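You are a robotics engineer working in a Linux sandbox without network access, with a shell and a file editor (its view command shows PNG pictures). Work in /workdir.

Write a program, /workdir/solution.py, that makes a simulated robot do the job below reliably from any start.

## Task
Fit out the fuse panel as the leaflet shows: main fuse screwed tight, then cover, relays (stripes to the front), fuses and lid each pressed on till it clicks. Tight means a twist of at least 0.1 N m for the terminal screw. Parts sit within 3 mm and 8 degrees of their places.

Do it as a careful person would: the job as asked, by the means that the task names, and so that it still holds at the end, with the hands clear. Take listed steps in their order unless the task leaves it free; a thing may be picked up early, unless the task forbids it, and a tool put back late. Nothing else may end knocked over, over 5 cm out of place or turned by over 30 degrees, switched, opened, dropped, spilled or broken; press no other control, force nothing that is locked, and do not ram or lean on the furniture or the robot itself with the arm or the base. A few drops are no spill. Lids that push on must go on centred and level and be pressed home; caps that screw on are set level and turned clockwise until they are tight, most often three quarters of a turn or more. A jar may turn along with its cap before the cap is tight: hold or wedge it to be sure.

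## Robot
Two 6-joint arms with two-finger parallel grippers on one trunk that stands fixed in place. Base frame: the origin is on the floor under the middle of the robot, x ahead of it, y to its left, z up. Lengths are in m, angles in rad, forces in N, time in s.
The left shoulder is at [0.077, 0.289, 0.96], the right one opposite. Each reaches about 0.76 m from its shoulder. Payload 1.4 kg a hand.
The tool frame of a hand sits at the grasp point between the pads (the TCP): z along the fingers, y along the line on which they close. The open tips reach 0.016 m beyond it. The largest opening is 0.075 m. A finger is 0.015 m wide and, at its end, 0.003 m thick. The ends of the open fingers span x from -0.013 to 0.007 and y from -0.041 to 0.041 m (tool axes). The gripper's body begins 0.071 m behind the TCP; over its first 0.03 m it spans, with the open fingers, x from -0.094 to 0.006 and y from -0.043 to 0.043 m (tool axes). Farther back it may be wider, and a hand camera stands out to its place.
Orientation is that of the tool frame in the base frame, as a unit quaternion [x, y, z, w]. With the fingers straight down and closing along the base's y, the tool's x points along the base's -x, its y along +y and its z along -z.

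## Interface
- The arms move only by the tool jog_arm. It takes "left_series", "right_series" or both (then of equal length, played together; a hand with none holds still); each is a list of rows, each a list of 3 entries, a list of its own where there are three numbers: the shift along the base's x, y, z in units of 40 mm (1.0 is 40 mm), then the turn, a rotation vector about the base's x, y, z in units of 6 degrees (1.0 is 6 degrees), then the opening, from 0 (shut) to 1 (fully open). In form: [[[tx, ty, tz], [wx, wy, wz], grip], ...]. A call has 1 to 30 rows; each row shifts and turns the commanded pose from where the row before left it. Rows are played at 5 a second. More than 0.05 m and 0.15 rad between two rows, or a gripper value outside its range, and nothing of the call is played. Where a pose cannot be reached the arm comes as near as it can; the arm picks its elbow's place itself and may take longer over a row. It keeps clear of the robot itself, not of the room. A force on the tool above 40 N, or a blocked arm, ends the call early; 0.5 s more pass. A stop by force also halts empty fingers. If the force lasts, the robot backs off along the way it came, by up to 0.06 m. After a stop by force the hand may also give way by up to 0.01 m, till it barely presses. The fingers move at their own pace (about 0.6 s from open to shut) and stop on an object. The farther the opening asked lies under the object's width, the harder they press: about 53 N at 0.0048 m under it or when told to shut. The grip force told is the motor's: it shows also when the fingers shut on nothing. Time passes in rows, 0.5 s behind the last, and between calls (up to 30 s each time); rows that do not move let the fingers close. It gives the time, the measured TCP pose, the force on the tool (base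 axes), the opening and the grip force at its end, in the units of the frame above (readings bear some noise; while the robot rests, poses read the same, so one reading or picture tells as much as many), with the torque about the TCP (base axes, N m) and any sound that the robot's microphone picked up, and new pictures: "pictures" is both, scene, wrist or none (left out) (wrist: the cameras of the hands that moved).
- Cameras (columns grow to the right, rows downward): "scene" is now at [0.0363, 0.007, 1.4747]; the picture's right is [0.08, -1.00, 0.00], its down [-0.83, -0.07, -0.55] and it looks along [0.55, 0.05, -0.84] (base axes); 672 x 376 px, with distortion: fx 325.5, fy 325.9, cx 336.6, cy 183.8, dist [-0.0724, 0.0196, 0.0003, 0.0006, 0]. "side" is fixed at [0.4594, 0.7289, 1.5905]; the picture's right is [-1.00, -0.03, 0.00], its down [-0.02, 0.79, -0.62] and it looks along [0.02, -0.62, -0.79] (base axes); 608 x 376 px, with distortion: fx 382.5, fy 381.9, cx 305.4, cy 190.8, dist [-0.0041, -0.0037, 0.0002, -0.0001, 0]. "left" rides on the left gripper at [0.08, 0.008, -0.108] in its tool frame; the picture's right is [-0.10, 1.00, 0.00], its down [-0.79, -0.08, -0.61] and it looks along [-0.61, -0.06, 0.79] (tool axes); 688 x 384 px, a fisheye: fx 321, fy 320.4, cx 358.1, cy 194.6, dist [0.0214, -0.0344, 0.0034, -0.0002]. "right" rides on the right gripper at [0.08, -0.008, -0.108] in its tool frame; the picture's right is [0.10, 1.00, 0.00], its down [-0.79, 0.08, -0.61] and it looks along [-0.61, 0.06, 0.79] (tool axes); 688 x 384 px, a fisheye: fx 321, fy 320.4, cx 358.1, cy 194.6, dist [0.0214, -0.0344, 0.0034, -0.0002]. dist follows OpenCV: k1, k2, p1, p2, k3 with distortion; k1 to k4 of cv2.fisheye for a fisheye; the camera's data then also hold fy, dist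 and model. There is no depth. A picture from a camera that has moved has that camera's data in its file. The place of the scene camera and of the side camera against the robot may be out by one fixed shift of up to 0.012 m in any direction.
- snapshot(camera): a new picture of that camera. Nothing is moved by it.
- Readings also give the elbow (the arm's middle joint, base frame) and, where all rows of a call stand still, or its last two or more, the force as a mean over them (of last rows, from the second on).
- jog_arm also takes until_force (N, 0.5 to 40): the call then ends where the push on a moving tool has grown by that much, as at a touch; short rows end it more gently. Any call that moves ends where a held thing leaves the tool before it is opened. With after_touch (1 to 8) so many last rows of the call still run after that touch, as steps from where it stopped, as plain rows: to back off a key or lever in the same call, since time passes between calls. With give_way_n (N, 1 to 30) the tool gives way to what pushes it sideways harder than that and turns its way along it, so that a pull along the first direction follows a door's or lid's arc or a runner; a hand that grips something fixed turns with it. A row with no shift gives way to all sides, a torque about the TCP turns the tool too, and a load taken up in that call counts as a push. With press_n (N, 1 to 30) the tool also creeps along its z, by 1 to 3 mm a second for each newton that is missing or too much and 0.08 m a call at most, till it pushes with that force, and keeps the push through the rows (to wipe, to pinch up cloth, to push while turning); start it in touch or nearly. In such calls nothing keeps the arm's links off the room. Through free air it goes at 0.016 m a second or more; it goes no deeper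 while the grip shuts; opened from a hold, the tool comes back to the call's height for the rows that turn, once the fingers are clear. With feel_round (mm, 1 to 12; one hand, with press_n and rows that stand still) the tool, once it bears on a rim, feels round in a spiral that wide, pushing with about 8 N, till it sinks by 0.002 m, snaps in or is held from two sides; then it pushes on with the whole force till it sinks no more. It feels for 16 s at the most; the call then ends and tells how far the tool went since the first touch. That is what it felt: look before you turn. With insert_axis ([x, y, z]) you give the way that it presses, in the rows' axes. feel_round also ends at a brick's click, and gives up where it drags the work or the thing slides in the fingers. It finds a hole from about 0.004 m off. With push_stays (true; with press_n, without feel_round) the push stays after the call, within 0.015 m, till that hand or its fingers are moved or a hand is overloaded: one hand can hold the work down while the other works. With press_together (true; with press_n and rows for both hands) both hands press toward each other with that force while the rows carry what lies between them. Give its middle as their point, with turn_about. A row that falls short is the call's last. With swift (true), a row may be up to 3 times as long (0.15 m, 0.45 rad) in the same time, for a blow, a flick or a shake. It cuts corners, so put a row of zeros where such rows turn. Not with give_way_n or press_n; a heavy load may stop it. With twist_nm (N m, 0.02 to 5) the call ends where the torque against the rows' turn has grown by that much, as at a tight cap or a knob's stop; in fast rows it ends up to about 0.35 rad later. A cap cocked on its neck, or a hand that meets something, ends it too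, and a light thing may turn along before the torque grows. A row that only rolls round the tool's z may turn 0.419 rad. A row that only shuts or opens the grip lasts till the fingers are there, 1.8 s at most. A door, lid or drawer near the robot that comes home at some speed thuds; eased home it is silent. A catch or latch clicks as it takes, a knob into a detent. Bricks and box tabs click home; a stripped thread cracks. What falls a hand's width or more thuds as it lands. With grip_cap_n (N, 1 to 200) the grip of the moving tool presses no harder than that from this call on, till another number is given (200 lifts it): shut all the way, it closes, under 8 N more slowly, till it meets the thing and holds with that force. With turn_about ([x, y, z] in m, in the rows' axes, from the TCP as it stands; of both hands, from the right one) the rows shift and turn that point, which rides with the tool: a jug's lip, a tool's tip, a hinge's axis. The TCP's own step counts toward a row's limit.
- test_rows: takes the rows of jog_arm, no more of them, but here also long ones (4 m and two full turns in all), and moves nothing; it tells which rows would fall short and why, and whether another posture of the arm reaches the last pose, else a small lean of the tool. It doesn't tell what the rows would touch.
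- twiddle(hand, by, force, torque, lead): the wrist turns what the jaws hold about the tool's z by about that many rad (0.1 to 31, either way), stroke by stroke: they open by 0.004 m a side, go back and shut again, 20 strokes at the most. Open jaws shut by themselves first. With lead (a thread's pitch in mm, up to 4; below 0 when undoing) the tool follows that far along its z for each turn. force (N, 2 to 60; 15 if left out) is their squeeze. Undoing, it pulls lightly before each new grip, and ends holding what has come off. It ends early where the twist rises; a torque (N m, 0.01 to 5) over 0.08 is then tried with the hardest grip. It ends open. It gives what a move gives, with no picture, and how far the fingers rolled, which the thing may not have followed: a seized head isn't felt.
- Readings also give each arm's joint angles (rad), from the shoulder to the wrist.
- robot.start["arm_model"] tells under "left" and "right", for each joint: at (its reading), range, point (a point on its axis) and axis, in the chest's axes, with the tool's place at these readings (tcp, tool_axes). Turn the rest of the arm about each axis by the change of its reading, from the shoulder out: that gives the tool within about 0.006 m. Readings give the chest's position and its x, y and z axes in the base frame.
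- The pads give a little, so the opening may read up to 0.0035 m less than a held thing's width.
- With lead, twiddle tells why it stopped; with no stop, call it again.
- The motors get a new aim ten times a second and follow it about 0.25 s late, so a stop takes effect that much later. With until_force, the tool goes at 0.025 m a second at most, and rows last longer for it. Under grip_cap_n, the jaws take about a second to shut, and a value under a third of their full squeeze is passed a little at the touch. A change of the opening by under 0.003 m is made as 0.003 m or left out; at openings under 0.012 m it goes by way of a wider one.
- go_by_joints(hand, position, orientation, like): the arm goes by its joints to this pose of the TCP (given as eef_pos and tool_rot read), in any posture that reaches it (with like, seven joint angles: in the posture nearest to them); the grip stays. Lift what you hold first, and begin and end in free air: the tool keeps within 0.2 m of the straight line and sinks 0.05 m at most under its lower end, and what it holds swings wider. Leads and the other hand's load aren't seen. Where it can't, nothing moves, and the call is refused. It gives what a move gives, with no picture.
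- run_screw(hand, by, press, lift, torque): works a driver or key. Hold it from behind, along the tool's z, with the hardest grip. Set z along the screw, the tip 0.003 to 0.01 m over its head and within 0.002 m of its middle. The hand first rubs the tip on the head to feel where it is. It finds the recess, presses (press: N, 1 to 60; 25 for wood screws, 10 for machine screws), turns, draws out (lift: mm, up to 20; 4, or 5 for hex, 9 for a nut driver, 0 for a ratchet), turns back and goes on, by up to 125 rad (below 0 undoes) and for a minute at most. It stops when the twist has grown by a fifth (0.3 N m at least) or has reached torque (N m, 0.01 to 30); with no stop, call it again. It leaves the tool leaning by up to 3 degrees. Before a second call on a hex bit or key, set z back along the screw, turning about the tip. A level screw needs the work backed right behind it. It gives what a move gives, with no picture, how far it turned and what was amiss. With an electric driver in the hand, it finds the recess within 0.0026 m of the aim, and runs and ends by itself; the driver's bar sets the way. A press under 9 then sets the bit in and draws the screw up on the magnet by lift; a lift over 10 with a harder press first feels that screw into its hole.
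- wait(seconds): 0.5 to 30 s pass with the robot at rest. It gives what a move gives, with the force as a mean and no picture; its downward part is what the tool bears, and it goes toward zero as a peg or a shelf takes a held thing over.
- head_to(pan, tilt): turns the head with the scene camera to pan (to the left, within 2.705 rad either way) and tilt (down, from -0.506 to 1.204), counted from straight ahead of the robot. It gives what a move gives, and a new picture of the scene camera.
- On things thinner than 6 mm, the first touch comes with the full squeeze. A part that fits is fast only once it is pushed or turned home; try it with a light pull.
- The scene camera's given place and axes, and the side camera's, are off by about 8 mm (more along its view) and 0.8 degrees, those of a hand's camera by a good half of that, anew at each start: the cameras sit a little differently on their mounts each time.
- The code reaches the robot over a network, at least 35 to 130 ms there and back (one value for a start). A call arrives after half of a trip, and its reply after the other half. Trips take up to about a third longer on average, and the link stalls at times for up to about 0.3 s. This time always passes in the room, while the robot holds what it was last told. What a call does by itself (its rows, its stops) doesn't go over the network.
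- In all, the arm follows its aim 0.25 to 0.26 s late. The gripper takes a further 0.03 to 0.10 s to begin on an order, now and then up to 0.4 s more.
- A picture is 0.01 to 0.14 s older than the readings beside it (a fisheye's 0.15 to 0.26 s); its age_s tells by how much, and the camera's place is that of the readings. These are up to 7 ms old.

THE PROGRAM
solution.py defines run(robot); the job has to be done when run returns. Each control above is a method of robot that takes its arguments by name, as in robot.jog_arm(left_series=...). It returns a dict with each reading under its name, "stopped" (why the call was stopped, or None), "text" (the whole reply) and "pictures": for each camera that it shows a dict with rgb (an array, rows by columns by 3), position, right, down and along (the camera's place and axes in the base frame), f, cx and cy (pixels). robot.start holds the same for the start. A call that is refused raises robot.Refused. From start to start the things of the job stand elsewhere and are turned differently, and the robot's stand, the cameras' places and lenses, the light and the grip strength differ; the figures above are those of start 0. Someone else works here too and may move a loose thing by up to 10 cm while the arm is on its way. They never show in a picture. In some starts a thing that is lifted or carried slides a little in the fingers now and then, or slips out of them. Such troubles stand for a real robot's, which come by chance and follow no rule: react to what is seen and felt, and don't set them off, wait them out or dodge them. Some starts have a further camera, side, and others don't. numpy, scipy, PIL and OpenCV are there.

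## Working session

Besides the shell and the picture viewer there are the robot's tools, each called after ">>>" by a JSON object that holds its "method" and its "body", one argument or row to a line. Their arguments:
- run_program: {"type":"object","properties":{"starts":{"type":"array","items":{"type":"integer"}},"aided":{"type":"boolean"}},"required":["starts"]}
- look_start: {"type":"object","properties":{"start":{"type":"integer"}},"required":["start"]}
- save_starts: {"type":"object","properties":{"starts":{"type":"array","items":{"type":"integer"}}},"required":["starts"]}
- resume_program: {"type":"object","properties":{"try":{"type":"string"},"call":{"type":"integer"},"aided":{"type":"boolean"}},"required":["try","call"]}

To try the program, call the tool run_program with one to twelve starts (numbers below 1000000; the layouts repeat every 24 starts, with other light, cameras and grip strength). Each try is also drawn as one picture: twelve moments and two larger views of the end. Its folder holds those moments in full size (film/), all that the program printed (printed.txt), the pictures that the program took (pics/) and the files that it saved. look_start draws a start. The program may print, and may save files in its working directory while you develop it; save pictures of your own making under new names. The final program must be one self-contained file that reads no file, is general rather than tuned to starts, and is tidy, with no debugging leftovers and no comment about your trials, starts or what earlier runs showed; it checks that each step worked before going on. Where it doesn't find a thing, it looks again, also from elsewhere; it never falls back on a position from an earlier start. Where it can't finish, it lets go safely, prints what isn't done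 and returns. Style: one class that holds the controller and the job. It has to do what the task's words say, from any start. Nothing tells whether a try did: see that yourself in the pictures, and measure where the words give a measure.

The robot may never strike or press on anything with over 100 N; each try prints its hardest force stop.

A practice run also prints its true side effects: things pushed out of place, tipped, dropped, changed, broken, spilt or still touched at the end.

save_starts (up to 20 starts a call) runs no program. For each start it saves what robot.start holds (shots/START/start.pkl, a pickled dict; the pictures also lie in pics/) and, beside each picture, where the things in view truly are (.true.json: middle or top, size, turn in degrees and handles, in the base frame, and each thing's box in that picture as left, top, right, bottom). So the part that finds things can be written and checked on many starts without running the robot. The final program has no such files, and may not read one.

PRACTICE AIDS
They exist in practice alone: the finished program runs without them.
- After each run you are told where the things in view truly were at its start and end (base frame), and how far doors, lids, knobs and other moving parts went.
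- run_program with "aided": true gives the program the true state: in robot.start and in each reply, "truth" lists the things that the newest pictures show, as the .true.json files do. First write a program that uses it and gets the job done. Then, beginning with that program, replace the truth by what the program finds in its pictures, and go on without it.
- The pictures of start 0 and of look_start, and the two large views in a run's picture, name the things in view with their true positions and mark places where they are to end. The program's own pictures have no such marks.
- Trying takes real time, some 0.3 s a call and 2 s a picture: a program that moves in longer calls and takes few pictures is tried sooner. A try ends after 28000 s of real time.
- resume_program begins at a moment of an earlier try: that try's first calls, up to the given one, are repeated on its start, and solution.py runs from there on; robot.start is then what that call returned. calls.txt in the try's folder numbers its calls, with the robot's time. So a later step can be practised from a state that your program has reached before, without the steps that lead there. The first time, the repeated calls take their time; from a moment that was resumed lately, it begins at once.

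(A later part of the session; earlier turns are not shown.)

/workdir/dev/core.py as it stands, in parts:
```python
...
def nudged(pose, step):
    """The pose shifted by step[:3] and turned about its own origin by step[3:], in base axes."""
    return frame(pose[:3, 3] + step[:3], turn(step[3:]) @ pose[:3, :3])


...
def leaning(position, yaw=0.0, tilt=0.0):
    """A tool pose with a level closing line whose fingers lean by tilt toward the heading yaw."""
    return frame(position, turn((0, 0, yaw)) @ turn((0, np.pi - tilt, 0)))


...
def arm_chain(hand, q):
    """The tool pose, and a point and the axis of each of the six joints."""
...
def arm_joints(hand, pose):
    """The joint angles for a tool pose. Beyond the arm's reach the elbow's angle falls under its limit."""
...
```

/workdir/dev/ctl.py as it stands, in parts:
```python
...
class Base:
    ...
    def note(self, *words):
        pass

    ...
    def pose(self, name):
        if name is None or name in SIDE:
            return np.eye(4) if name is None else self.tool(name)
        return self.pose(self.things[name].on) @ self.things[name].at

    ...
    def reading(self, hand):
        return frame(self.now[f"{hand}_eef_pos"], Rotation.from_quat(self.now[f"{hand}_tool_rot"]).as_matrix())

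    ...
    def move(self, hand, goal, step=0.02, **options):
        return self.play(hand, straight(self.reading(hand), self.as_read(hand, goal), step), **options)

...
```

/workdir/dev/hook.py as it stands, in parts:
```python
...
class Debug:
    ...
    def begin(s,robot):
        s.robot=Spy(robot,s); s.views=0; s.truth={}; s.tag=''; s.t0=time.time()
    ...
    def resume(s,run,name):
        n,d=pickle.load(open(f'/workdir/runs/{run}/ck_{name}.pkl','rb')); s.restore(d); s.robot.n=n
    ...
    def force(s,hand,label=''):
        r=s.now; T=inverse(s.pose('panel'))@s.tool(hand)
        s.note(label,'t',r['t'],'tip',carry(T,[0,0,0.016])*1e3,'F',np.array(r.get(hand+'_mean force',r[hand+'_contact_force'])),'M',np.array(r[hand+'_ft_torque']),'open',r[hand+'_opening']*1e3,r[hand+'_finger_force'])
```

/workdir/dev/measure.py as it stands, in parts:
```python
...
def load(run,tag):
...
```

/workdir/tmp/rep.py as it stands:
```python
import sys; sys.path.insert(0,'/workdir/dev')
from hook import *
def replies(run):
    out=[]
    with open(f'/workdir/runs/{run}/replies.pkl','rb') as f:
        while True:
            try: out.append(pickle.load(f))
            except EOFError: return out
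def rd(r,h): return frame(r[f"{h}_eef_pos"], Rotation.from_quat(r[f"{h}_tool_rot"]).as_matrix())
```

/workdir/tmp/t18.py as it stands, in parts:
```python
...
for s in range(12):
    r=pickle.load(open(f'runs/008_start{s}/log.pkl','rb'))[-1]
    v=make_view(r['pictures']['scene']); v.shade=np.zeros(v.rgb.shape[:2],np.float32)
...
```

```bash
cd /workdir; cat > tmp/t20.py <<'E'
from rep import *
R=replies('010_start16'); h='right'
C=None
np.set_printoptions(precision=1)
for n,k,kw,r in R:
    if k=='jog_arm' and 'right_series' in kw:
        if C is None: C=rd(r,h); continue
        for a,b,_ in kw['right_series']: C=nudged(C,np.r_[np.array(a)*.04,np.array(b)*6*DEG])
        g=gap(C,rd(r,h)); 
        print(n,len(kw['right_series']),'M-C',g[:3]*1e3,g[3:]*1e3,'dq',(arm_joints(h,rd(r,h))-arm_joints(h,C))*1e3, np.array(r[h+'_contact_force']))
E
cd tmp; python t20.py
```

```text
4 2 M-C [-0.3  0.3  0.0] [ 0.0  2.0 -0.0] dq [ 0.9 -0.1  0.5  1.3  1.2  0.9] [ 0.2 -0.1  0.7]
5 1 M-C [-0.3  0.3  0.0] [ 0.0  2.0 -0.0] dq [ 0.9 -0.1  0.5  1.3  1.2  0.9] [ 0.5 -0.1 -0.1]
6 2 M-C [0.0 0.5 0.1] [-2.0  2.0 -0.0] dq [ 3.0 -0.7  0.7  0.4  2.8  3.0] [-0.8  0.0  0.5]
7 1 M-C [0.0 0.5 0.1] [-2.0  2.0 -0.0] dq [ 3.0 -0.7  0.7  0.4  2.8  3.0] [-1.1 -0.5 -0.2]
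22 2 M-C [0.2 0.3 0.2] [-2.0  2.0 -0.0] dq [ 2.8  0.3 -0.8  0.9  2.8  2.8] [-0.6  0.3  0.0]
23 19 M-C [-4.0  2.9 -1.9] [ 6.3  2.7 11.6] dq [  8.0 -10.2  25.8 -17.8  -7.1  -2.4] [-1.6 -1.3 -0.3]
24 1 M-C [-4.2  3.1 -1.9] [ 6.3  2.7 11.6] dq [  8.6 -10.3  26.0 -17.8  -7.0  -1.8] [-1.0 -0.4 -0.8]
25 6 M-C [-1.1  3.0 -3.6] [-1.0  0.2  3.1] dq [ 6.9  7.1  2.4 -9.1  2.1  3.3] [ 3.5  1.6 -0.3]
26 1 M-C [-1.4  2.6 -3.6] [-0.8  0.7  0.5] dq [  6.5   5.4   5.3 -10.1   2.4   5.5] [1.8 1.8 0.3]
27 11 M-C [-0.8  2.5 -0.5] [5.5 1.4 7.8] dq [ 3.3  0.2  1.3 -5.1 -6.1 -3.7] [1.4 0.9 0.8]
28 1 M-C [-1.1  2.1 -0.8] [3.6 1.8 7.3] dq [ 3.4  0.1  2.6 -4.8 -4.7 -3.3] [0.0 0.2 0.4]
29 8 M-C [-1.5  0.9 -2.1] [-0.7  3.2 -0.1] dq [ 3.3  3.8  1.5 -1.4  1.1  3.6] [ 1.9  0.1 -0.6]
30 1 M-C [-1.7  0.9 -2.4] [-2.2  4.8 -2.6] dq [ 4.0  5.0 -0.6  2.1  3.3  6.0] [ 0.6  0.5 -0.1]
31 2 M-C [-2.0  1.1 -2.6] [-4.2  0.1  4.9] dq [ 5.2  3.6  5.2 -6.7  2.7 -2.0] [ 1.2  0.7 -1.0]
32 4 M-C [-1.5  2.8 -1.0] [-2.0 -1.7  9.6] dq [ 7.2  1.8  1.6 -4.7  1.6 -3.3] [-1.6 -3.2 -0.8]
33 1 M-C [-0.6  2.8 -1.1] [-1.9  1.1  7.0] dq [ 5.5  6.8 -8.0  2.7  0.3 -1.8] [-1.7 -1.6  0.1]
34 1 M-C [-1.4  2.2 -2.3] [-4.3  5.9  5.9] dq [ 5.3  9.3 -8.6  6.3 -0.1 -0.6] [0.3 0.2 0.5]
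35 1 M-C [-1.9  2.2 -2.8] [-0.9  4.4  6.3] dq [ 5.1  6.3 -0.2 -2.1 -2.1 -0.4] [1.3 0.7 0.4]
36 1 M-C [-1.1  2.8 -1.3] [3.0 1.0 4.8] dq [ 4.9  3.4 -0.8 -3.2 -2.8  1.3] [-0.2  0.2  0.1]
37 1 M-C [-1.7  2.9 -1.4] [ 0.2 -0.5  5.7] dq [ 6.9  2.3  2.1 -4.5  0.6  1.2] [0.7 0.3 0.5]
38 1 M-C [-1.8  2.0 -1.6] [-1.7 -2.0  2.7] dq [ 6.6  1.2  5.4 -6.4  3.8  2.8] [ 0.0 -0.5  0.0]
39 1 M-C [-2.0  2.5 -1.2] [-2.6 -5.5  4.2] dq [ 8.7 -1.1  8.4 -9.5  6.6  2.4] [-0.7 -1.1 -0.3]
40 1 M-C [-2.0  2.5 -1.2] [-2.6 -5.5  4.2] dq [ 8.7 -1.1  8.4 -9.5  6.6  2.4] [-0.7 -0.4  0.8]
41 2 M-C [-1.6  1.4 -2.7] [-2.0 -1.1  7.2] dq [  5.1   2.9   7.3 -10.8   1.3  -2.8] [-0.8 -0.7 -0.7]
42 1 M-C [-1.7  1.4 -2.7] [-1.9  3.4 12.1] dq [ 3.9  4.1  4.1 -6.7 -3.4 -7.8] [-0.2 -1.0  0.0]
43 1 M-C [-2.7  1.4 -2.1] [-3.7  3.7  8.4] dq [ 6.1  1.9  4.9 -2.4 -0.0 -2.6] [ 1.9  1.2 -1.3]
44 1 M-C [-2.7  1.4 -1.5] [-5.2  1.6  2.8] dq [7.3 0.9 4.3 0.0 4.7 3.1] [-0.5 -0.4  0.4]
45 1 M-C [-2.7  1.4 -1.3] [-7.0  1.7  7.4] dq [ 7.6  1.0  3.2  0.7  4.5 -1.7] [-0.3  0.1  0.2]
46 1 M-C [-2.0  0.9 -1.6] [-3.5  4.1  7.0] dq [ 4.0  2.3  2.4 -0.2 -0.6 -3.1] [ 0.3  1.2 -1.1]
47 1 M-C [-1.8  0.8 -2.2] [-0.5  6.5  8.6] dq [ 2.1  3.5  2.4 -1.7 -5.5 -4.9] [1.6 0.4 0.5]
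48 1 M-C [-2.7  1.4 -2.8] [0.1 4.5 3.4] dq [ 5.0  2.7  6.9 -5.2 -1.9  2.6] [ 2.2  0.2 -0.6]
49 1 M-C [-2.7  1.4 -2.8] [0.1 4.5 3.4] dq [ 5.0  2.7  6.9 -5.2 -1.9  2.6] [ 2.2  1.3 -1.3]
50 4 M-C [-1.6  1.0 -1.6] [1.3 0.4 3.4] dq [ 3.0 -1.4  9.1 -8.2 -1.3  0.1] [-2.1 -1.2 -0.2]
51 1 M-C [-2.4  1.3 -2.1] [0.2 0.2 4.8] dq [  4.7  -2.0  12.6 -10.6  -0.3  -0.0] [ 2.1  1.9 -1.0]
52 1 M-C [-2.3  2.0 -2.2] [ 1.0 -1.9  6.7] dq [  5.9  -2.1  13.9 -14.2   0.1  -0.9] [-1.2 -1.0 -0.3]
53 1 M-C [-2.7  1.6 -2.5] [-2.0 -2.1  7.7] dq [  6.5  -2.7  15.9 -14.3   2.3  -2.2] [ 0.5 -0.2 -0.2]
54 1 M-C [-2.1  2.0 -1.9] [-2.7 -4.3  7.2] dq [  7.1  -1.3  11.4 -12.4   4.4  -1.9] [-0.2 -1.2 -0.8]
55 1 M-C [-0.9  2.6 -0.9] [-3.3 -0.2  6.6] dq [ 6.0  6.2 -8.1  3.3  2.4 -1.6] [-2.4 -3.6  0.8]
56 1 M-C [-2.3  1.4 -2.8] [-6.5  5.9  7.4] dq [ 5.2  7.3 -3.3  3.9  0.6 -2.6] [1.1 1.2 0.1]
57 1 M-C [-2.2  0.9 -2.6] [-3.3  3.7  7.8] dq [ 4.0  2.3  6.0 -4.4 -1.1 -3.8] [-0.4 -0.1 -1.0]
58 1 M-C [-2.1  0.9 -2.5] [-3.3  3.7  7.8] dq [ 3.9  2.5  5.2 -3.9 -1.2 -3.9] [ 0.6  0.1 -0.2]
59 1 M-C [-1.4  2.5 -1.2] [-3.0 -0.3  8.1] dq [ 6.4  4.0 -2.4 -0.8  1.8 -2.6] [1.4 0.8 0.0]
60 1 M-C [-2.2  1.9 -1.5] [-4.8 -2.4  8.0] dq [ 7.5  0.0  6.7 -6.5  4.8 -2.4] [ 1.3  0.9 -0.3]
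61 1 M-C [-2.8  1.2 -2.1] [-3.7 -0.7  4.3] dq [ 6.5 -1.3 11.3 -8.0  3.9  0.9] [-0.3  1.1  0.6]
62 1 M-C [-2.7  0.6 -2.4] [-0.6 -1.0  1.1] dq [  4.8  -3.5  16.6 -12.6   2.3   3.2] [-2.1 -1.2  0.8]
63 1 M-C [-2.0  0.8 -1.5] [ 1.5 -5.0  1.9] dq [  4.5  -6.4  19.3 -17.3   2.6   1.9] [-1.1  0.6 -0.4]
64 1 M-C [-1.9  0.9 -0.8] [ 3.7 -2.7  2.6] dq [  3.4  -6.5  16.2 -13.7  -0.9   1.2] [-1.7 -1.7  0.3]
65 1 M-C [-1.0  2.3 -0.2] [-1.0 -2.8  5.8] dq [ 5.7  0.7  0.2 -3.0  2.3 -1.0] [-0.5 -0.5  0.2]
66 1 M-C [-2.4  2.2 -2.4] [-1.7 -1.0  9.9] dq [  6.9   0.8   9.2 -10.9   0.8  -3.7] [-2.7 -1.7  0.2]
67 1 M-C [-1.8  2.2 -1.9] [ 0.7 -1.0  8.4] dq [  5.5   0.7   7.3 -10.1  -0.9  -2.9] [-0.7 -0.8 -0.7]
68 1 M-C [-1.8  2.0 -0.2] [ 1.0 -0.6  8.0] dq [ 5.0 -2.5  5.7 -5.2 -1.4 -2.8] [-2.4 -2.4 -0.5]
69 2 M-C [-2.1  1.8  0.4] [ 1.4 -0.1  7.5] dq [ 4.9 -4.5  7.0 -4.2 -1.9 -2.3] [0.7 0.8 0.1]
70 1 M-C [-2.8  1.7 -0.9] [-0.2  2.3  6.5] dq [ 5.5 -2.0  6.9 -3.2 -1.6 -0.5] [-1.5 -0.9 -0.2]
71 1 M-C [-2.3  1.4 -2.3] [-1.8  4.7  5.6] dq [ 4.3  3.9  1.3 -0.6 -1.9 -0.7] [-0.8 -1.2  0.2]
72 1 M-C [-1.7  1.2 -2.6] [-1.5 -0.7  5.2] dq [ 4.4  2.0  7.7 -9.7  1.2 -1.4] [ 2.9  1.4 -0.9]
73 1 M-C [-1.3  1.2 -2.8] [-3.0 -4.1  4.4] dq [  5.1   2.5   8.5 -12.5   4.8  -1.1] [ 0.1 -0.5 -0.4]
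74 1 M-C [-0.5  1.7 -1.6] [-2.6 -1.7  3.9] dq [ 4.2  5.4 -3.2 -2.1  3.0 -0.8] [-1.2 -1.2  0.6]
75 1 M-C [-1.1  1.1 -2.1] [-4.7  0.8  4.9] dq [ 4.0  5.7 -1.9 -0.7  2.6 -2.0] [ 2.7  1.6 -1.3]
76 1 M-C [-1.4  1.1 -2.6] [-4.2  3.1  2.9] dq [ 3.8  7.2 -3.4  1.4  1.5  0.5] [0.6 0.5 0.6]
77 4 M-C [-1.9  1.3 -1.0] [-4.2  3.1  2.9] dq [ 4.8  3.5 -3.3  5.4  1.8  1.5] [-0.6 -0.2  1.7]
78 1 M-C [-1.9  1.3 -1.0] [-4.2  3.1  2.9] dq [ 4.8  3.5 -3.3  5.4  1.8  1.5] [ 0.8 -1.1  1.0]
79 4 M-C [-1.9  1.2  0.6] [-6.2  3.1  2.4] dq [ 5.2  1.7 -6.9 12.1  3.5  1.8] [-2.8 -2.6  3.0]
80 4 M-C [-2.0  0.7  2.2] [-10.1   0.7   1.5] dq [ 6.2 -1.8 -6.7 16.2  8.4  2.0] [-0.6 -0.6  8.2]
81 1 M-C [-2.0  0.7  2.3] [-10.1  -1.2   1.6] dq [ 6.6 -3.2 -4.0 13.3  9.7  1.9] [-0.9  0.6  6.8]
82 4 M-C [-1.6  0.2  3.8] [-10.5  -1.2   3.5] dq [ 5.3 -6.1 -4.9 16.4  8.9 -1.4] [-1.4  0.2 10.5]
83 4 M-C [-1.4 -0.0  5.1] [-12.5  -3.2   3.1] dq [ 5.7 -8.5 -5.8 19.2 11.8 -1.6] [-4.4 -2.7 11.6]
84 1 M-C [-1.4 -0.0  5.1] [-12.5  -3.2   3.1] dq [ 5.7 -8.5 -5.8 19.2 11.8 -1.6] [-3.9 -2.7 12.7]
85 4 M-C [-1.2 -0.4  6.8] [-14.4  -3.2   2.6] dq [  5.3 -10.8  -8.7  25.6  13.2  -2.1] [-4.0 -2.5 14.6]
86 4 M-C [-1.1 -0.3  8.3] [-21.1  -5.1   5.2] dq [  7.5 -10.8 -14.9  33.8  19.1  -4.7] [-6.9 -3.8 17.5]
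87 1 M-C [-1.1 -0.3  8.3] [-21.1  -5.1   5.2] dq [  7.5 -10.8 -14.9  33.8  19.1  -4.7] [-6.7 -3.2 17.5]
88 4 M-C [-1.2 -0.5  9.9] [-21.1  -5.1   5.2] dq [  7.3 -14.6 -14.6  37.3  19.1  -4.9] [-7.3 -2.8 18.8]
89 4 M-C [-1.5 -0.9 11.9] [-23.1  -5.1   4.7] dq [  7.6 -19.1 -14.9  43.3  20.7  -4.7] [-8.1 -3.0 22.9]
90 1 M-C [-1.5 -0.9 11.9] [-23.6  -7.5   6.7] dq [  8.2 -20.6 -11.3  39.1  22.0  -6.8] [-7.2 -2.4 21.8]
91 2 M-C [-1.5  1.1 -3.6] [-5.2 -1.1  6.9] dq [ 5.0  5.0  6.2 -9.9  3.7 -3.6] [ 2.8  1.7 -0.4]
92 8 M-C [-1.8  0.8 -1.9] [-0.1  1.8  2.3] dq [ 2.9 -3.0 13.4 -8.9 -0.9  0.8] [ 3.4  1.9 -0.3]
93 2 M-C [-1.3  0.8  0.1] [1.1 4.7 2.9] dq [ 1.6  1.2 -3.0  4.9 -3.8 -0.6] [-0.7 -0.6  1.6]
94 1 M-C [-1.9  1.5  1.7] [ 6.4 -1.4  2.9] dq [  3.1 -13.4  19.3 -10.9  -4.3   1.0] [0.8 0.1 4.4]
95 1 M-C [-1.8  1.8  2.9] [5.2 2.6 1.5] dq [ 3.0 -7.4  3.2  3.1 -5.4  2.4] [-1.9 -1.8  6.3]
96 1 M-C [-2.0  2.1  3.8] [3.9 6.5 0.2] dq [  3.3  -2.1 -11.0  15.9  -6.3   4.3] [-0.4 -1.1  7.7]
97 1 M-C [-2.7  2.5  4.1] [5.8 3.2 0.3] dq [  4.7 -10.8   4.7   4.9  -5.6   5.5] [-4.3 -1.8  8.2]
98 1 M-C [-2.9  2.3  4.5] [ 7.7 -0.1  0.4] dq [  4.9 -19.3  19.7  -5.5  -5.2   5.5] [-2.2 -1.3  9.2]
99 1 M-C [-3.2  2.4  4.8] [3.4 4.6 2.6] dq [  5.6 -10.3   0.9  10.8  -4.8   4.0] [-3.6 -2.1  9.1]
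100 1 M-C [-3.1  2.6  5.0] [3.4 4.6 2.6] dq [ 5.8 -9.2 -2.1 12.7 -4.8  4.2] [-2.5 -1.5  8.6]
101 4 M-C [-3.1  2.2  6.7] [3.4 4.6 2.6] dq [  5.2 -12.8  -1.8  16.1  -4.9   3.6] [-0.3 -1.3 13.0]
102 1 M-C [-3.1  2.2  6.7] [3.4 4.6 2.6] dq [  5.2 -12.8  -1.8  16.1  -4.9   3.6] [-0.4 -1.1 12.5]
103 4 M-C [-3.0  1.5  8.5] [3.6 4.7 0.8] dq [  3.9 -17.3  -0.2  18.9  -5.0   4.1] [-0.6  0.9 15.3]
104 4 M-C [-3.4  1.9 10.2] [4.2 2.8 2.5] dq [  5.2 -23.1   4.4  18.2  -4.5   3.6] [-0.5 -0.6 17.4]
105 1 M-C [-3.4  1.9 10.2] [4.2 2.8 2.5] dq [  5.2 -23.1   4.4  18.2  -4.5   3.6] [-1.3 -0.6 16.6]
106 4 M-C [-3.5  1.6 11.5] [4.2 2.8 2.5] dq [  4.9 -26.5   5.9  20.2  -4.5   3.3] [-1.3 -1.9 20.1]
107 4 M-C [-3.4  1.6 13.1] [3.4 4.6 2.6] dq [  4.6 -25.0  -3.5  30.1  -5.0   3.0] [-3.9 -2.5 21.0]
108 1 M-C [-3.4  1.6 13.1] [3.4 4.6 2.6] dq [  4.6 -25.0  -3.5  30.1  -5.0   3.0] [-3.6 -2.2 21.2]
109 4 M-C [-3.8  1.4 14.9] [3.4 4.6 2.6] dq [  4.8 -30.4  -0.3  32.1  -5.0   3.2] [-3.4 -1.9 23.4]
110 4 M-C [-3.9  1.2 16.4] [1.6 3.7 2.4] dq [  5.2 -33.2  -0.8  35.8  -2.9   3.4] [-1.8 -1.8 27.4]
111 1 M-C [-3.9  1.2 16.4] [1.6 3.7 2.4] dq [  5.2 -33.2  -0.8  35.8  -2.9   3.4] [-2.8 -1.2 26.3]
112 2 M-C [-2.6  1.2 -2.9] [1.4 3.6 4.2] dq [  3.8  -4.1  19.5 -13.3  -3.3   0.2] [ 2.5  1.5 -0.2]
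```

```bash
cd /workdir; cat > solution.py <<'E'
import sys; sys.path.insert(0,'/workdir/dev')
from ctl import *
from hook import *
class X(Debug,Base): pass
def run(robot):
    s=X(robot); s.begin(robot); s.resume('010_start16','learnt')
    try:
        h='right'; P=s.pose('panel')
        s.move(h,P@leaning((0,-0.03,0.07),0,25*DEG))
        ref=s.reading(h); q0=np.array(s.now[h+'_joint angles']); c=np.zeros(3)
        np.set_printoptions(precision=1)
        def show(l):
            s.note(l,'C',c,'M-C',(s.reading(h)[:3,3]-ref[:3,3])*1e3-c,'q',np.round((np.array(s.now[h+'_joint angles'])-q0)*1e3).astype(int),'F',np.array(s.now[h+'_contact_force']))
        def step(d,n=1,still=0):
            c[:]+=d
            s.now=s.robot.jog_arm(right_series=[[list(np.array(d,float)/40/n),[0,0,0],s.grip[h]]]*n+[[[0,0,0],[0,0,0],s.grip[h]]]*still); show('step')
        for k in range(4): s.now=s.robot.wait(seconds=0.5); show('wait')
        for k in range(10): step((0,0,-1))
        for k in range(3): s.now=s.robot.wait(seconds=0.5); show('wait')
        for k in range(8): step((0,0.4,0))
        for k in range(8): step((0,-0.4,0))
        for k in range(8): step((0.4,0,0))
        for k in range(8): step((-0.4,0,0))
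        for k in range(3):
            step((0,0,10),2,2); step((0,0,-5),5,2); step((0,0,-5),5,2)
        for k in range(3):
            step((0,0,10),1); step((0,0,-5),1); step((0,0,-5),1)
    except Exception: s.note(traceback.format_exc()); raise
E
```

```text
(no output)
```

>>> {"method": "resume_program", "body": {
  "try": "010_start16",
  "call": 30,
  "aided": true
}}

```text
start 16: the program ran to its end; ended at 121 s after 68 calls; force stops 0; side effects: none; picture: runs/011_start16/film.png
truly, at the start (base frame, m): main fuse middle [0.581, -0.187, 0.763], turned -81.0 degrees; green fuse middle [0.44, 0.332, 0.771], turned -91.0 degrees; yellow fuse middle [0.393, 0.369, 0.771], turned -91.0 degrees; red fuse middle [0.391, 0.261, 0.771], turned -91.0 degrees; orange fuse middle [0.439, 0.296, 0.771], turned -91.0 degrees; blue fuse middle [0.392, 0.333, 0.771], turned -91.0 degrees; orange fuse middle [0.441, 0.368, 0.771], turned -91.0 degrees; yellow fuse middle [0.439, 0.26, 0.771], turned -91.0 degrees; green fuse middle [0.391, 0.297, 0.771], turned -91.0 degrees; blue relay middle [0.372, -0.259, 0.773], turned -172.0 degrees; white relay middle [0.312, -0.206, 0.773], turned -82.0 degrees; white relay middle [0.363, -0.199, 0.773], turned -82.0 degrees; brown relay middle [0.32, -0.266, 0.773], turned 8.0 degrees; terminal screw middle [0.611, -0.241, 0.76], turned -81.0 degrees; terminal cover middle [0.571, -0.374, 0.755], turned 52.0 degrees; fuse panel lid middle [0.555, 0.327, 0.772], turned -95.0 degrees
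truly, at the end (base frame, m): main fuse middle [0.581, -0.187, 0.763], turned -81.0 degrees; green fuse middle [0.44, 0.332, 0.771], turned -91.0 degrees; yellow fuse middle [0.393, 0.369, 0.771], turned -91.0 degrees; red fuse middle [0.391, 0.261, 0.771], turned -91.0 degrees; orange fuse middle [0.439, 0.296, 0.771], turned -91.0 degrees; blue fuse middle [0.392, 0.333, 0.771], turned -91.0 degrees; orange fuse middle [0.441, 0.368, 0.771], turned -91.0 degrees; yellow fuse middle [0.439, 0.26, 0.771], turned -91.0 degrees; green fuse middle [0.391, 0.297, 0.771], turned -91.0 degrees; blue relay middle [0.372, -0.259, 0.773], turned -172.0 degrees; white relay middle [0.312, -0.206, 0.773], turned -82.0 degrees; white relay middle [0.363, -0.199, 0.773], turned -82.0 degrees; brown relay middle [0.32, -0.266, 0.773], turned 8.0 degrees; terminal screw middle [0.568, -0.248, 0.76], turned -81.0 degrees; terminal screw middle [0.611, -0.241, 0.76], turned -81.0 degrees; terminal cover middle [0.571, -0.374, 0.755], turned 52.0 degrees
```

```bash
cd /workdir; ls runs | tail -2; cat $(ls -d runs/* | tail -1)/dbg.txt; sed -n 28,33p runs/010_start16/calls.txt | cut -c1-200
```

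```text
010_start16
011_start16
[32] wait C [0.0 0.0 0.0] M-C [ 0.3 -0.1  0.4] q [ 0  0  0 -2  1 -2  0] F [-1.3 -1.1 -0.7]
[33] wait C [0.0 0.0 0.0] M-C [ 0.3 -0.1  0.4] q [ 0  0  0 -2  1 -2  0] F [-0.1 -1.9  1.1]
[34] wait C [0.0 0.0 0.0] M-C [ 0.3 -0.1  0.4] q [ 0  0  0 -2  1 -2  0] F [-1.2 -1.3 -0.1]
[35] wait C [0.0 0.0 0.0] M-C [0.3 0.0 0.4] q [ 0  2  0 -2  1 -2  0] F [-1.2 -1.1 -0.3]
[36] step C [ 0.0  0.0 -1.0] M-C [ 0.3 -0.1  0.8] q [ 0  2  0 -4  1 -2  0] F [-0.3 -0.7  0.8]
[37] step C [ 0.0  0.0 -2.0] M-C [ 0.2 -0.2  0.9] q [ 0  4  0 -2  0 -2  0] F [ 0.2 -0.3  1.0]
[38] step C [ 0.0  0.0 -3.0] M-C [ 0.2 -1.1 -0.5] q [-2  7  0  0 -4 -2  0] F [-2.9 -2.1  0.2]
[39] step C [ 0.0  0.0 -4.0] M-C [ 0.2 -0.4  0.7] q [ 0  7  0  1 -6 -2  0] F [-0.8  0.1  0.2]
[40] step C [ 0.0  0.0 -5.0] M-C [0.5 0.0 0.5] q [ 0  9  0  1 -7 -2  2] F [0.7 0.3 1.0]
[41] step C [ 0.0  0.0 -6.0] M-C [0.6 0.0 0.6] q [  0   9   0   5 -13  -2   2] F [0.2 0.1 0.3]
[42] step C [ 0.0  0.0 -7.0] M-C [ 0.3 -0.2  0.9] q [  0   9   0   8 -16  -2   2] F [-0.6  0.0  0.3]
[43] step C [ 0.0  0.0 -8.0] M-C [ 0.2 -0.4  0.8] q [  0   9   0  12 -21  -2   2] F [-0.4  0.2  0.1]
[44] step C [ 0.0  0.0 -9.0] M-C [ 0.1 -0.5  1.4] q [  0   9   0  14 -23  -2   2] F [-0.9 -0.1  0.2]
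[45] step C [  0.0   0.0 -10.0] M-C [-0.4 -0.6  0.6] q [  0  12   0  19 -28  -2   2] F [-0.1 -0.6  0.5]
[46] wait C [  0.0   0.0 -10.0] M-C [-0.4 -0.7  0.5] q [  0  12   0  19 -27  -2   2] F [0.8 0.2 0.0]
[47] wait C [  0.0   0.0 -10.0] M-C [-0.5 -0.7  0.5] q [  0  12   0  19 -28  -2   2] F [-0.8  0.2  0.7]
[48] wait C [  0.0   0.0 -10.0] M-C [ 0.4  0.0 -0.2] q [  0  16   0  14 -27  -2   2] F [-0.6 -0.5 -0.1]
[49] step C [  0.0   0.4 -10.0] M-C [ 0.4 -0.3 -0.1] q [  0  16   0  14 -27  -2   2] F [-0.5 -0.5  0.4]
[50] step C [  0.0   0.8 -10.0] M-C [ 0.5 -0.7 -0.1] q [  0  16   0  14 -27  -2   2] F [-1.8 -1.1  0.6]
[51] step C [  0.0   1.2 -10.0] M-C [ 0.5 -0.1  0.7] q [  1  16   0  10 -27  -2   2] F [-0.6 -1.7 -1.0]
[52] step C [  0.0   1.6 -10.0] M-C [ 0.5 -0.5  0.7] q [  1  16   0  10 -27  -2   2] F [-1.2 -0.6 -0.2]
[53] step C [  0.0   2.0 -10.0] M-C [1.0 0.3 0.7] q [  1  19   0   3 -23  -2   4] F [-1.7 -1.9 -0.3]
[54] step C [  0.0   2.4 -10.0] M-C [ 1.0 -0.1  0.8] q [  1  19   0   3 -23  -2   4] F [-0.4 -1.7  0.5]
[55] step C [  0.0   2.8 -10.0] M-C [ 1.2  0.1 -0.1] q [  3  25   0   0 -23  -2   6] F [-2.9 -2.2  0.8]
[56] step C [  0.0   3.2 -10.0] M-C [1.1 0.0 0.1] q [  3  23   0   0 -23  -2   6] F [-0.4 -1.6 -0.4]
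[57] step C [  0.0   2.8 -10.0] M-C [1.1 0.4 0.1] q [  3  23   0   0 -23  -2   6] F [-1.2 -0.8 -0.4]
[58] step C [  0.0   2.4 -10.0] M-C [1.1 0.8 0.1] q [  3  23   0   0 -23  -2   6] F [-1.1 -1.5  0.2]
[59] step C [  0.0   2.0 -10.0] M-C [ 0.7  0.6 -0.0] q [  3  23   0   1 -23  -2   6] F [0.9 0.4 0.5]
[60] step C [  0.0   1.6 -10.0] M-C [ 1.3  0.5 -0.3] q [  1  23   0   1 -23  -2   6] F [ 0.2  0.4 -0.4]
[61] step C [  0.0   1.2 -10.0] M-C [-0.3 -0.4 -1.2] q [  1  21   0  10 -25  -2   6] F [ 0.9  1.1 -0.3]
[62] step C [  0.0   0.8 -10.0] M-C [-0.3 -0.1 -1.2] q [  1  21   0  10 -25  -2   6] F [1.8 1.4 0.1]
[63] step C [  0.0   0.4 -10.0] M-C [ 0.5  0.1 -0.6] q [  0  19   0   8 -25  -2   6] F [ 1.0  1.4 -1.1]
[64] step C [  0.0   0.0 -10.0] M-C [ 0.1  0.3 -0.8] q [  0  19   0  10 -25  -2   6] F [ 1.4  1.1 -0.7]
[65] step C [  0.4   0.0 -10.0] M-C [-0.3  0.3 -0.8] q [  0  19   0  10 -25  -2   6] F [1.6 0.7 0.4]
[66] step C [  0.8   0.0 -10.0] M-C [-0.3  0.2 -0.6] q [  0  19   0  10 -25  -2   6] F [-0.8 -0.5  0.5]
[67] step C [  1.2   0.0 -10.0] M-C [ 0.1  0.5 -0.2] q [ -2  19   0   7 -25  -2   6] F [-0.2 -0.2  0.2]
[68] step C [  1.6   0.0 -10.0] M-C [0.8 1.1 0.4] q [ -2  21   0   1 -23  -2   6] F [-1.1 -1.4  0.5]
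[69] step C [  2.0   0.0 -10.0] M-C [0.6 0.6 0.4] q [ -2  21   0   1 -23  -2   6] F [-0.3  0.9  0.1]
[70] step C [  2.4   0.0 -10.0] M-C [ 0.3 -0.4  0.4] q [ -4  21   0   3 -23  -2   4] F [-0.3  0.5  0.8]
[71] step C [  2.8   0.0 -10.0] M-C [-0.1 -0.4  0.4] q [ -4  21   0   3 -23  -2   4] F [ 0.2 -0.1  0.1]
[72] step C [  3.2   0.0 -10.0] M-C [ 0.7 -0.1 -0.0] q [ -4  26   0  -6 -21  -2   2] F [-3.6 -2.4 -0.1]
[73] step C [  2.8   0.0 -10.0] M-C [ 1.1 -0.1  0.2] q [ -6  26   0  -6 -20  -2   2] F [-1.1 -1.0 -0.6]
[74] step C [  2.4   0.0 -10.0] M-C [0.8 0.3 0.1] q [ -4  25   0  -4 -21  -2   2] F [ 1.1 -0.5 -1.2]
[75] step C [  2.0   0.0 -10.0] M-C [1.2 0.3 0.1] q [ -4  25   0  -4 -21  -2   2] F [ 0.1  0.0 -0.1]
[76] step C [  1.6   0.0 -10.0] M-C [ 0.4 -0.0 -0.6] q [ -2  25   0   1 -21  -2   2] F [1.0 0.6 0.4]
[77] step C [  1.2   0.0 -10.0] M-C [-0.4 -0.6 -0.7] q [ -2  19   0   8 -23  -2   4] F [-0.3  0.2  0.7]
[78] step C [  0.8   0.0 -10.0] M-C [-0.1 -0.6 -0.8] q [ -2  21   0   8 -23  -2   2] F [ 0.8  0.6 -0.4]
[79] step C [  0.4   0.0 -10.0] M-C [-0.2 -1.2 -1.8] q [ -2  19   0  15 -27  -2   2] F [ 0.6  1.1 -0.3]
[80] step C [  0.0   0.0 -10.0] M-C [ 0.2 -1.2 -1.8] q [ -2  19   0  15 -27  -2   2] F [ 1.4  1.6 -0.2]
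[81] step C [0.0 0.0 0.0] M-C [ 1.4 -0.4 -2.0] q [-2  9  0 -9  1 -2  2] F [ 0.1 -0.2 -1.2]
[82] step C [ 0.0  0.0 -5.0] M-C [ 1.2 -0.5  0.7] q [ -2   9   0   1 -11  -2   2] F [ 0.0 -0.6  0.6]
[83] step C [  0.0   0.0 -10.0] M-C [ 1.2 -0.4  1.6] q [ -2  16   0   8 -21  -2   2] F [ 0.5 -1.0  1.4]
[84] step C [0.0 0.0 0.0] M-C [ 0.7 -0.5 -1.7] q [-2  7  0 -4  1 -2  2] F [ 0.3 -0.1 -0.1]
[85] step C [ 0.0  0.0 -5.0] M-C [ 1.2 -0.9  1.5] q [-2  7  0  1 -7 -2  2] F [0.3 1.0 0.1]
[86] step C [  0.0   0.0 -10.0] M-C [ 0.5 -0.4  0.8] q [ -2  14   0  14 -25  -2   2] F [-0.2  1.0  0.3]
[87] step C [0.0 0.0 0.0] M-C [ 0.8 -0.2 -2.4] q [-2  9  0 -6  0 -2  2] F [ 0.4  0.0 -0.5]
[88] step C [ 0.0  0.0 -5.0] M-C [-0.2 -1.2 -0.3] q [ -2   9   0   7 -11  -2   2] F [1.2 1.2 0.0]
[89] step C [  0.0   0.0 -10.0] M-C [ 0.4 -0.9  0.8] q [ -2  12   0  15 -27  -2   2] F [ 0.0 -0.4  0.5]
[90] step C [0.0 0.0 0.0] M-C [ 0.4 -0.6 -2.2] q [-2  5  0  0 -2 -2  2] F [ 0.6  0.7 -0.5]
[91] step C [ 0.0  0.0 -5.0] M-C [ 0.6 -1.0  0.3] q [ -2   7   0   7 -13  -2   2] F [-0.5  0.1 -0.8]
[92] step C [  0.0   0.0 -10.0] M-C [ 0.9 -0.7  0.6] q [ -2  14   0  14 -27  -2   4] F [-0.2  0.1 -0.6]
[93] step C [0.0 0.0 0.0] M-C [ 0.7 -0.8 -1.6] q [-4  5  0 -4  0 -2  2] F [-0.4  0.2 -0.5]
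[94] step C [ 0.0  0.0 -5.0] M-C [ 1.2 -0.8  0.6] q [ -4   7   0   7 -13  -2   2] F [ 0.4 -0.1  0.7]
[95] step C [  0.0   0.0 -10.0] M-C [ 1.3 -0.5  0.5] q [ -2  16   0  10 -25  -2   2] F [ 0.4 -0.1  0.0]
[96] step C [0.0 0.0 0.0] M-C [ 0.7  0.1 -1.7] q [ 0  7  0 -7  1 -2  2] F [ 0.3 -0.1 -1.7]
[97] step C [ 0.0  0.0 -5.0] M-C [0.9 0.4 1.6] q [ 0 11  0 -2 -6 -2  4] F [-0.1 -1.0  0.7]
[98] step C [  0.0   0.0 -10.0] M-C [ 0.4 -0.4  0.5] q [ -2  14   0  14 -25  -2   4] F [-2.1 -2.2  0.3]
28 54.0 s jog_arm
29 56.5 s jog_arm
30 57.2 s jog_arm
31 58.5 s jog_arm
32 59.9 s jog_arm
33 60.7 s jog_arm
```

```bash
cd /workdir; cat > tmp/t21.py <<'E'
from rep import *
R=replies('010_start16'); h='right'
C=None; T=[];D=[]
for n,k,kw,r in R:
    if k=='jog_arm' and 'right_series' in kw:
        if C is None: C=rd(r,h); continue
        for a,b,_ in kw['right_series']: C=nudged(C,np.r_[np.array(a)*.04,np.array(b)*6*DEG])
        if n<31: continue
        q=arm_joints(h,rd(r,h)); pose,pts,ax=arm_chain(h,q)
        J=np.c_[np.cross(ax,pose[:3,3]-pts),ax]
        F=np.r_[r.get(h+'_mean force',r[h+'_contact_force']),r[h+'_ft_torque']]
        T.append(J@F); D.append(q-arm_joints(h,C))
T=np.array(T);D=np.array(D)
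for j in range(6):
    A=np.c_[T[:,j],np.ones(len(T))]; c=np.linalg.lstsq(A,D[:,j],rcond=None)[0]
    print(j,'mrad/Nm',c*1e3,'K',1/c[0],'res',np.std(D[:,j]-A@c)*1e3,'tau range',T[:,j].min(),T[:,j].max())
import glob
for d in sorted(glob.glob('../runs/008_start*')):
    L=pickle.load(open(d+'/log.pkl','rb'))
    out=[]
    for e in L:
        r=[x for x in (e if isinstance(e,(tuple,list)) else [e]) if isinstance(x,dict) and 'right_contact_force' in x]
        if r: out.append(np.round([np.linalg.norm(r[0][s+'_contact_force']) for s in SIDE],1).tolist())
    print(d,out)
E
cd tmp; python t21.py
```

```text
0 mrad/Nm [1.07 5.29] K 931.6644354966189 res 1.366875468524447 tau range -0.8947999999999999 0.93276
1 mrad/Nm [2.51 1.46] K 397.6929883917198 res 4.095431662753114 tau range -12.385945154877087 0.8629872714926536
2 mrad/Nm [1.89 4.12] K 529.1562231398971 res 7.6161539450366424 tau range -5.702783397584426 1.3022244127639884
3 mrad/Nm [16.10  1.07] K 62.11817746850825 res 13.119335917302399 tau range -0.9404578195410799 1.0491066065723555
4 mrad/Nm [38.19 -0.30] K 26.18439747589844 res 4.527992151450073 tau range -0.19222160460654544 0.35493093632456446
5 mrad/Nm [19.06  0.00] K 52.47935998724129 res 2.629439916063778 tau range -0.19989422859277897 0.13090210898856297
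../runs/008_start0 [[1.2, 1.3], [2.1, 1.2], [0.2, 0.6]]
../runs/008_start1 [[0.5, 1.0], [0.5, 0.7], [1.1, 1.0]]
../runs/008_start10 [[1.1, 1.2], [1.2, 1.6], [0.9, 1.1]]
../runs/008_start11 [[0.9, 1.4], [0.8, 1.7], [1.4, 1.1]]
../runs/008_start2 [[1.4, 0.6], [1.6, 0.8], [2.0, 0.7]]
../runs/008_start3 [[1.5, 1.3], [1.0, 0.8], [0.9, 1.0]]
../runs/008_start4 [[0.9, 2.2], [0.6, 0.7], [0.4, 2.3]]
../runs/008_start5 [[0.5, 1.1], [1.0, 1.6], [1.4, 0.7]]
../runs/008_start6 [[0.8, 1.5], [1.2, 1.5], [1.4, 1.0]]
../runs/008_start7 [[0.9, 0.4], [1.3, 1.0], [1.2, 1.2]]
../runs/008_start8 [[0.5, 2.2], [1.5, 1.2], [1.1, 1.2]]
../runs/008_start9 [[0.5, 0.9], [1.5, 0.9], [0.8, 1.6]]
```

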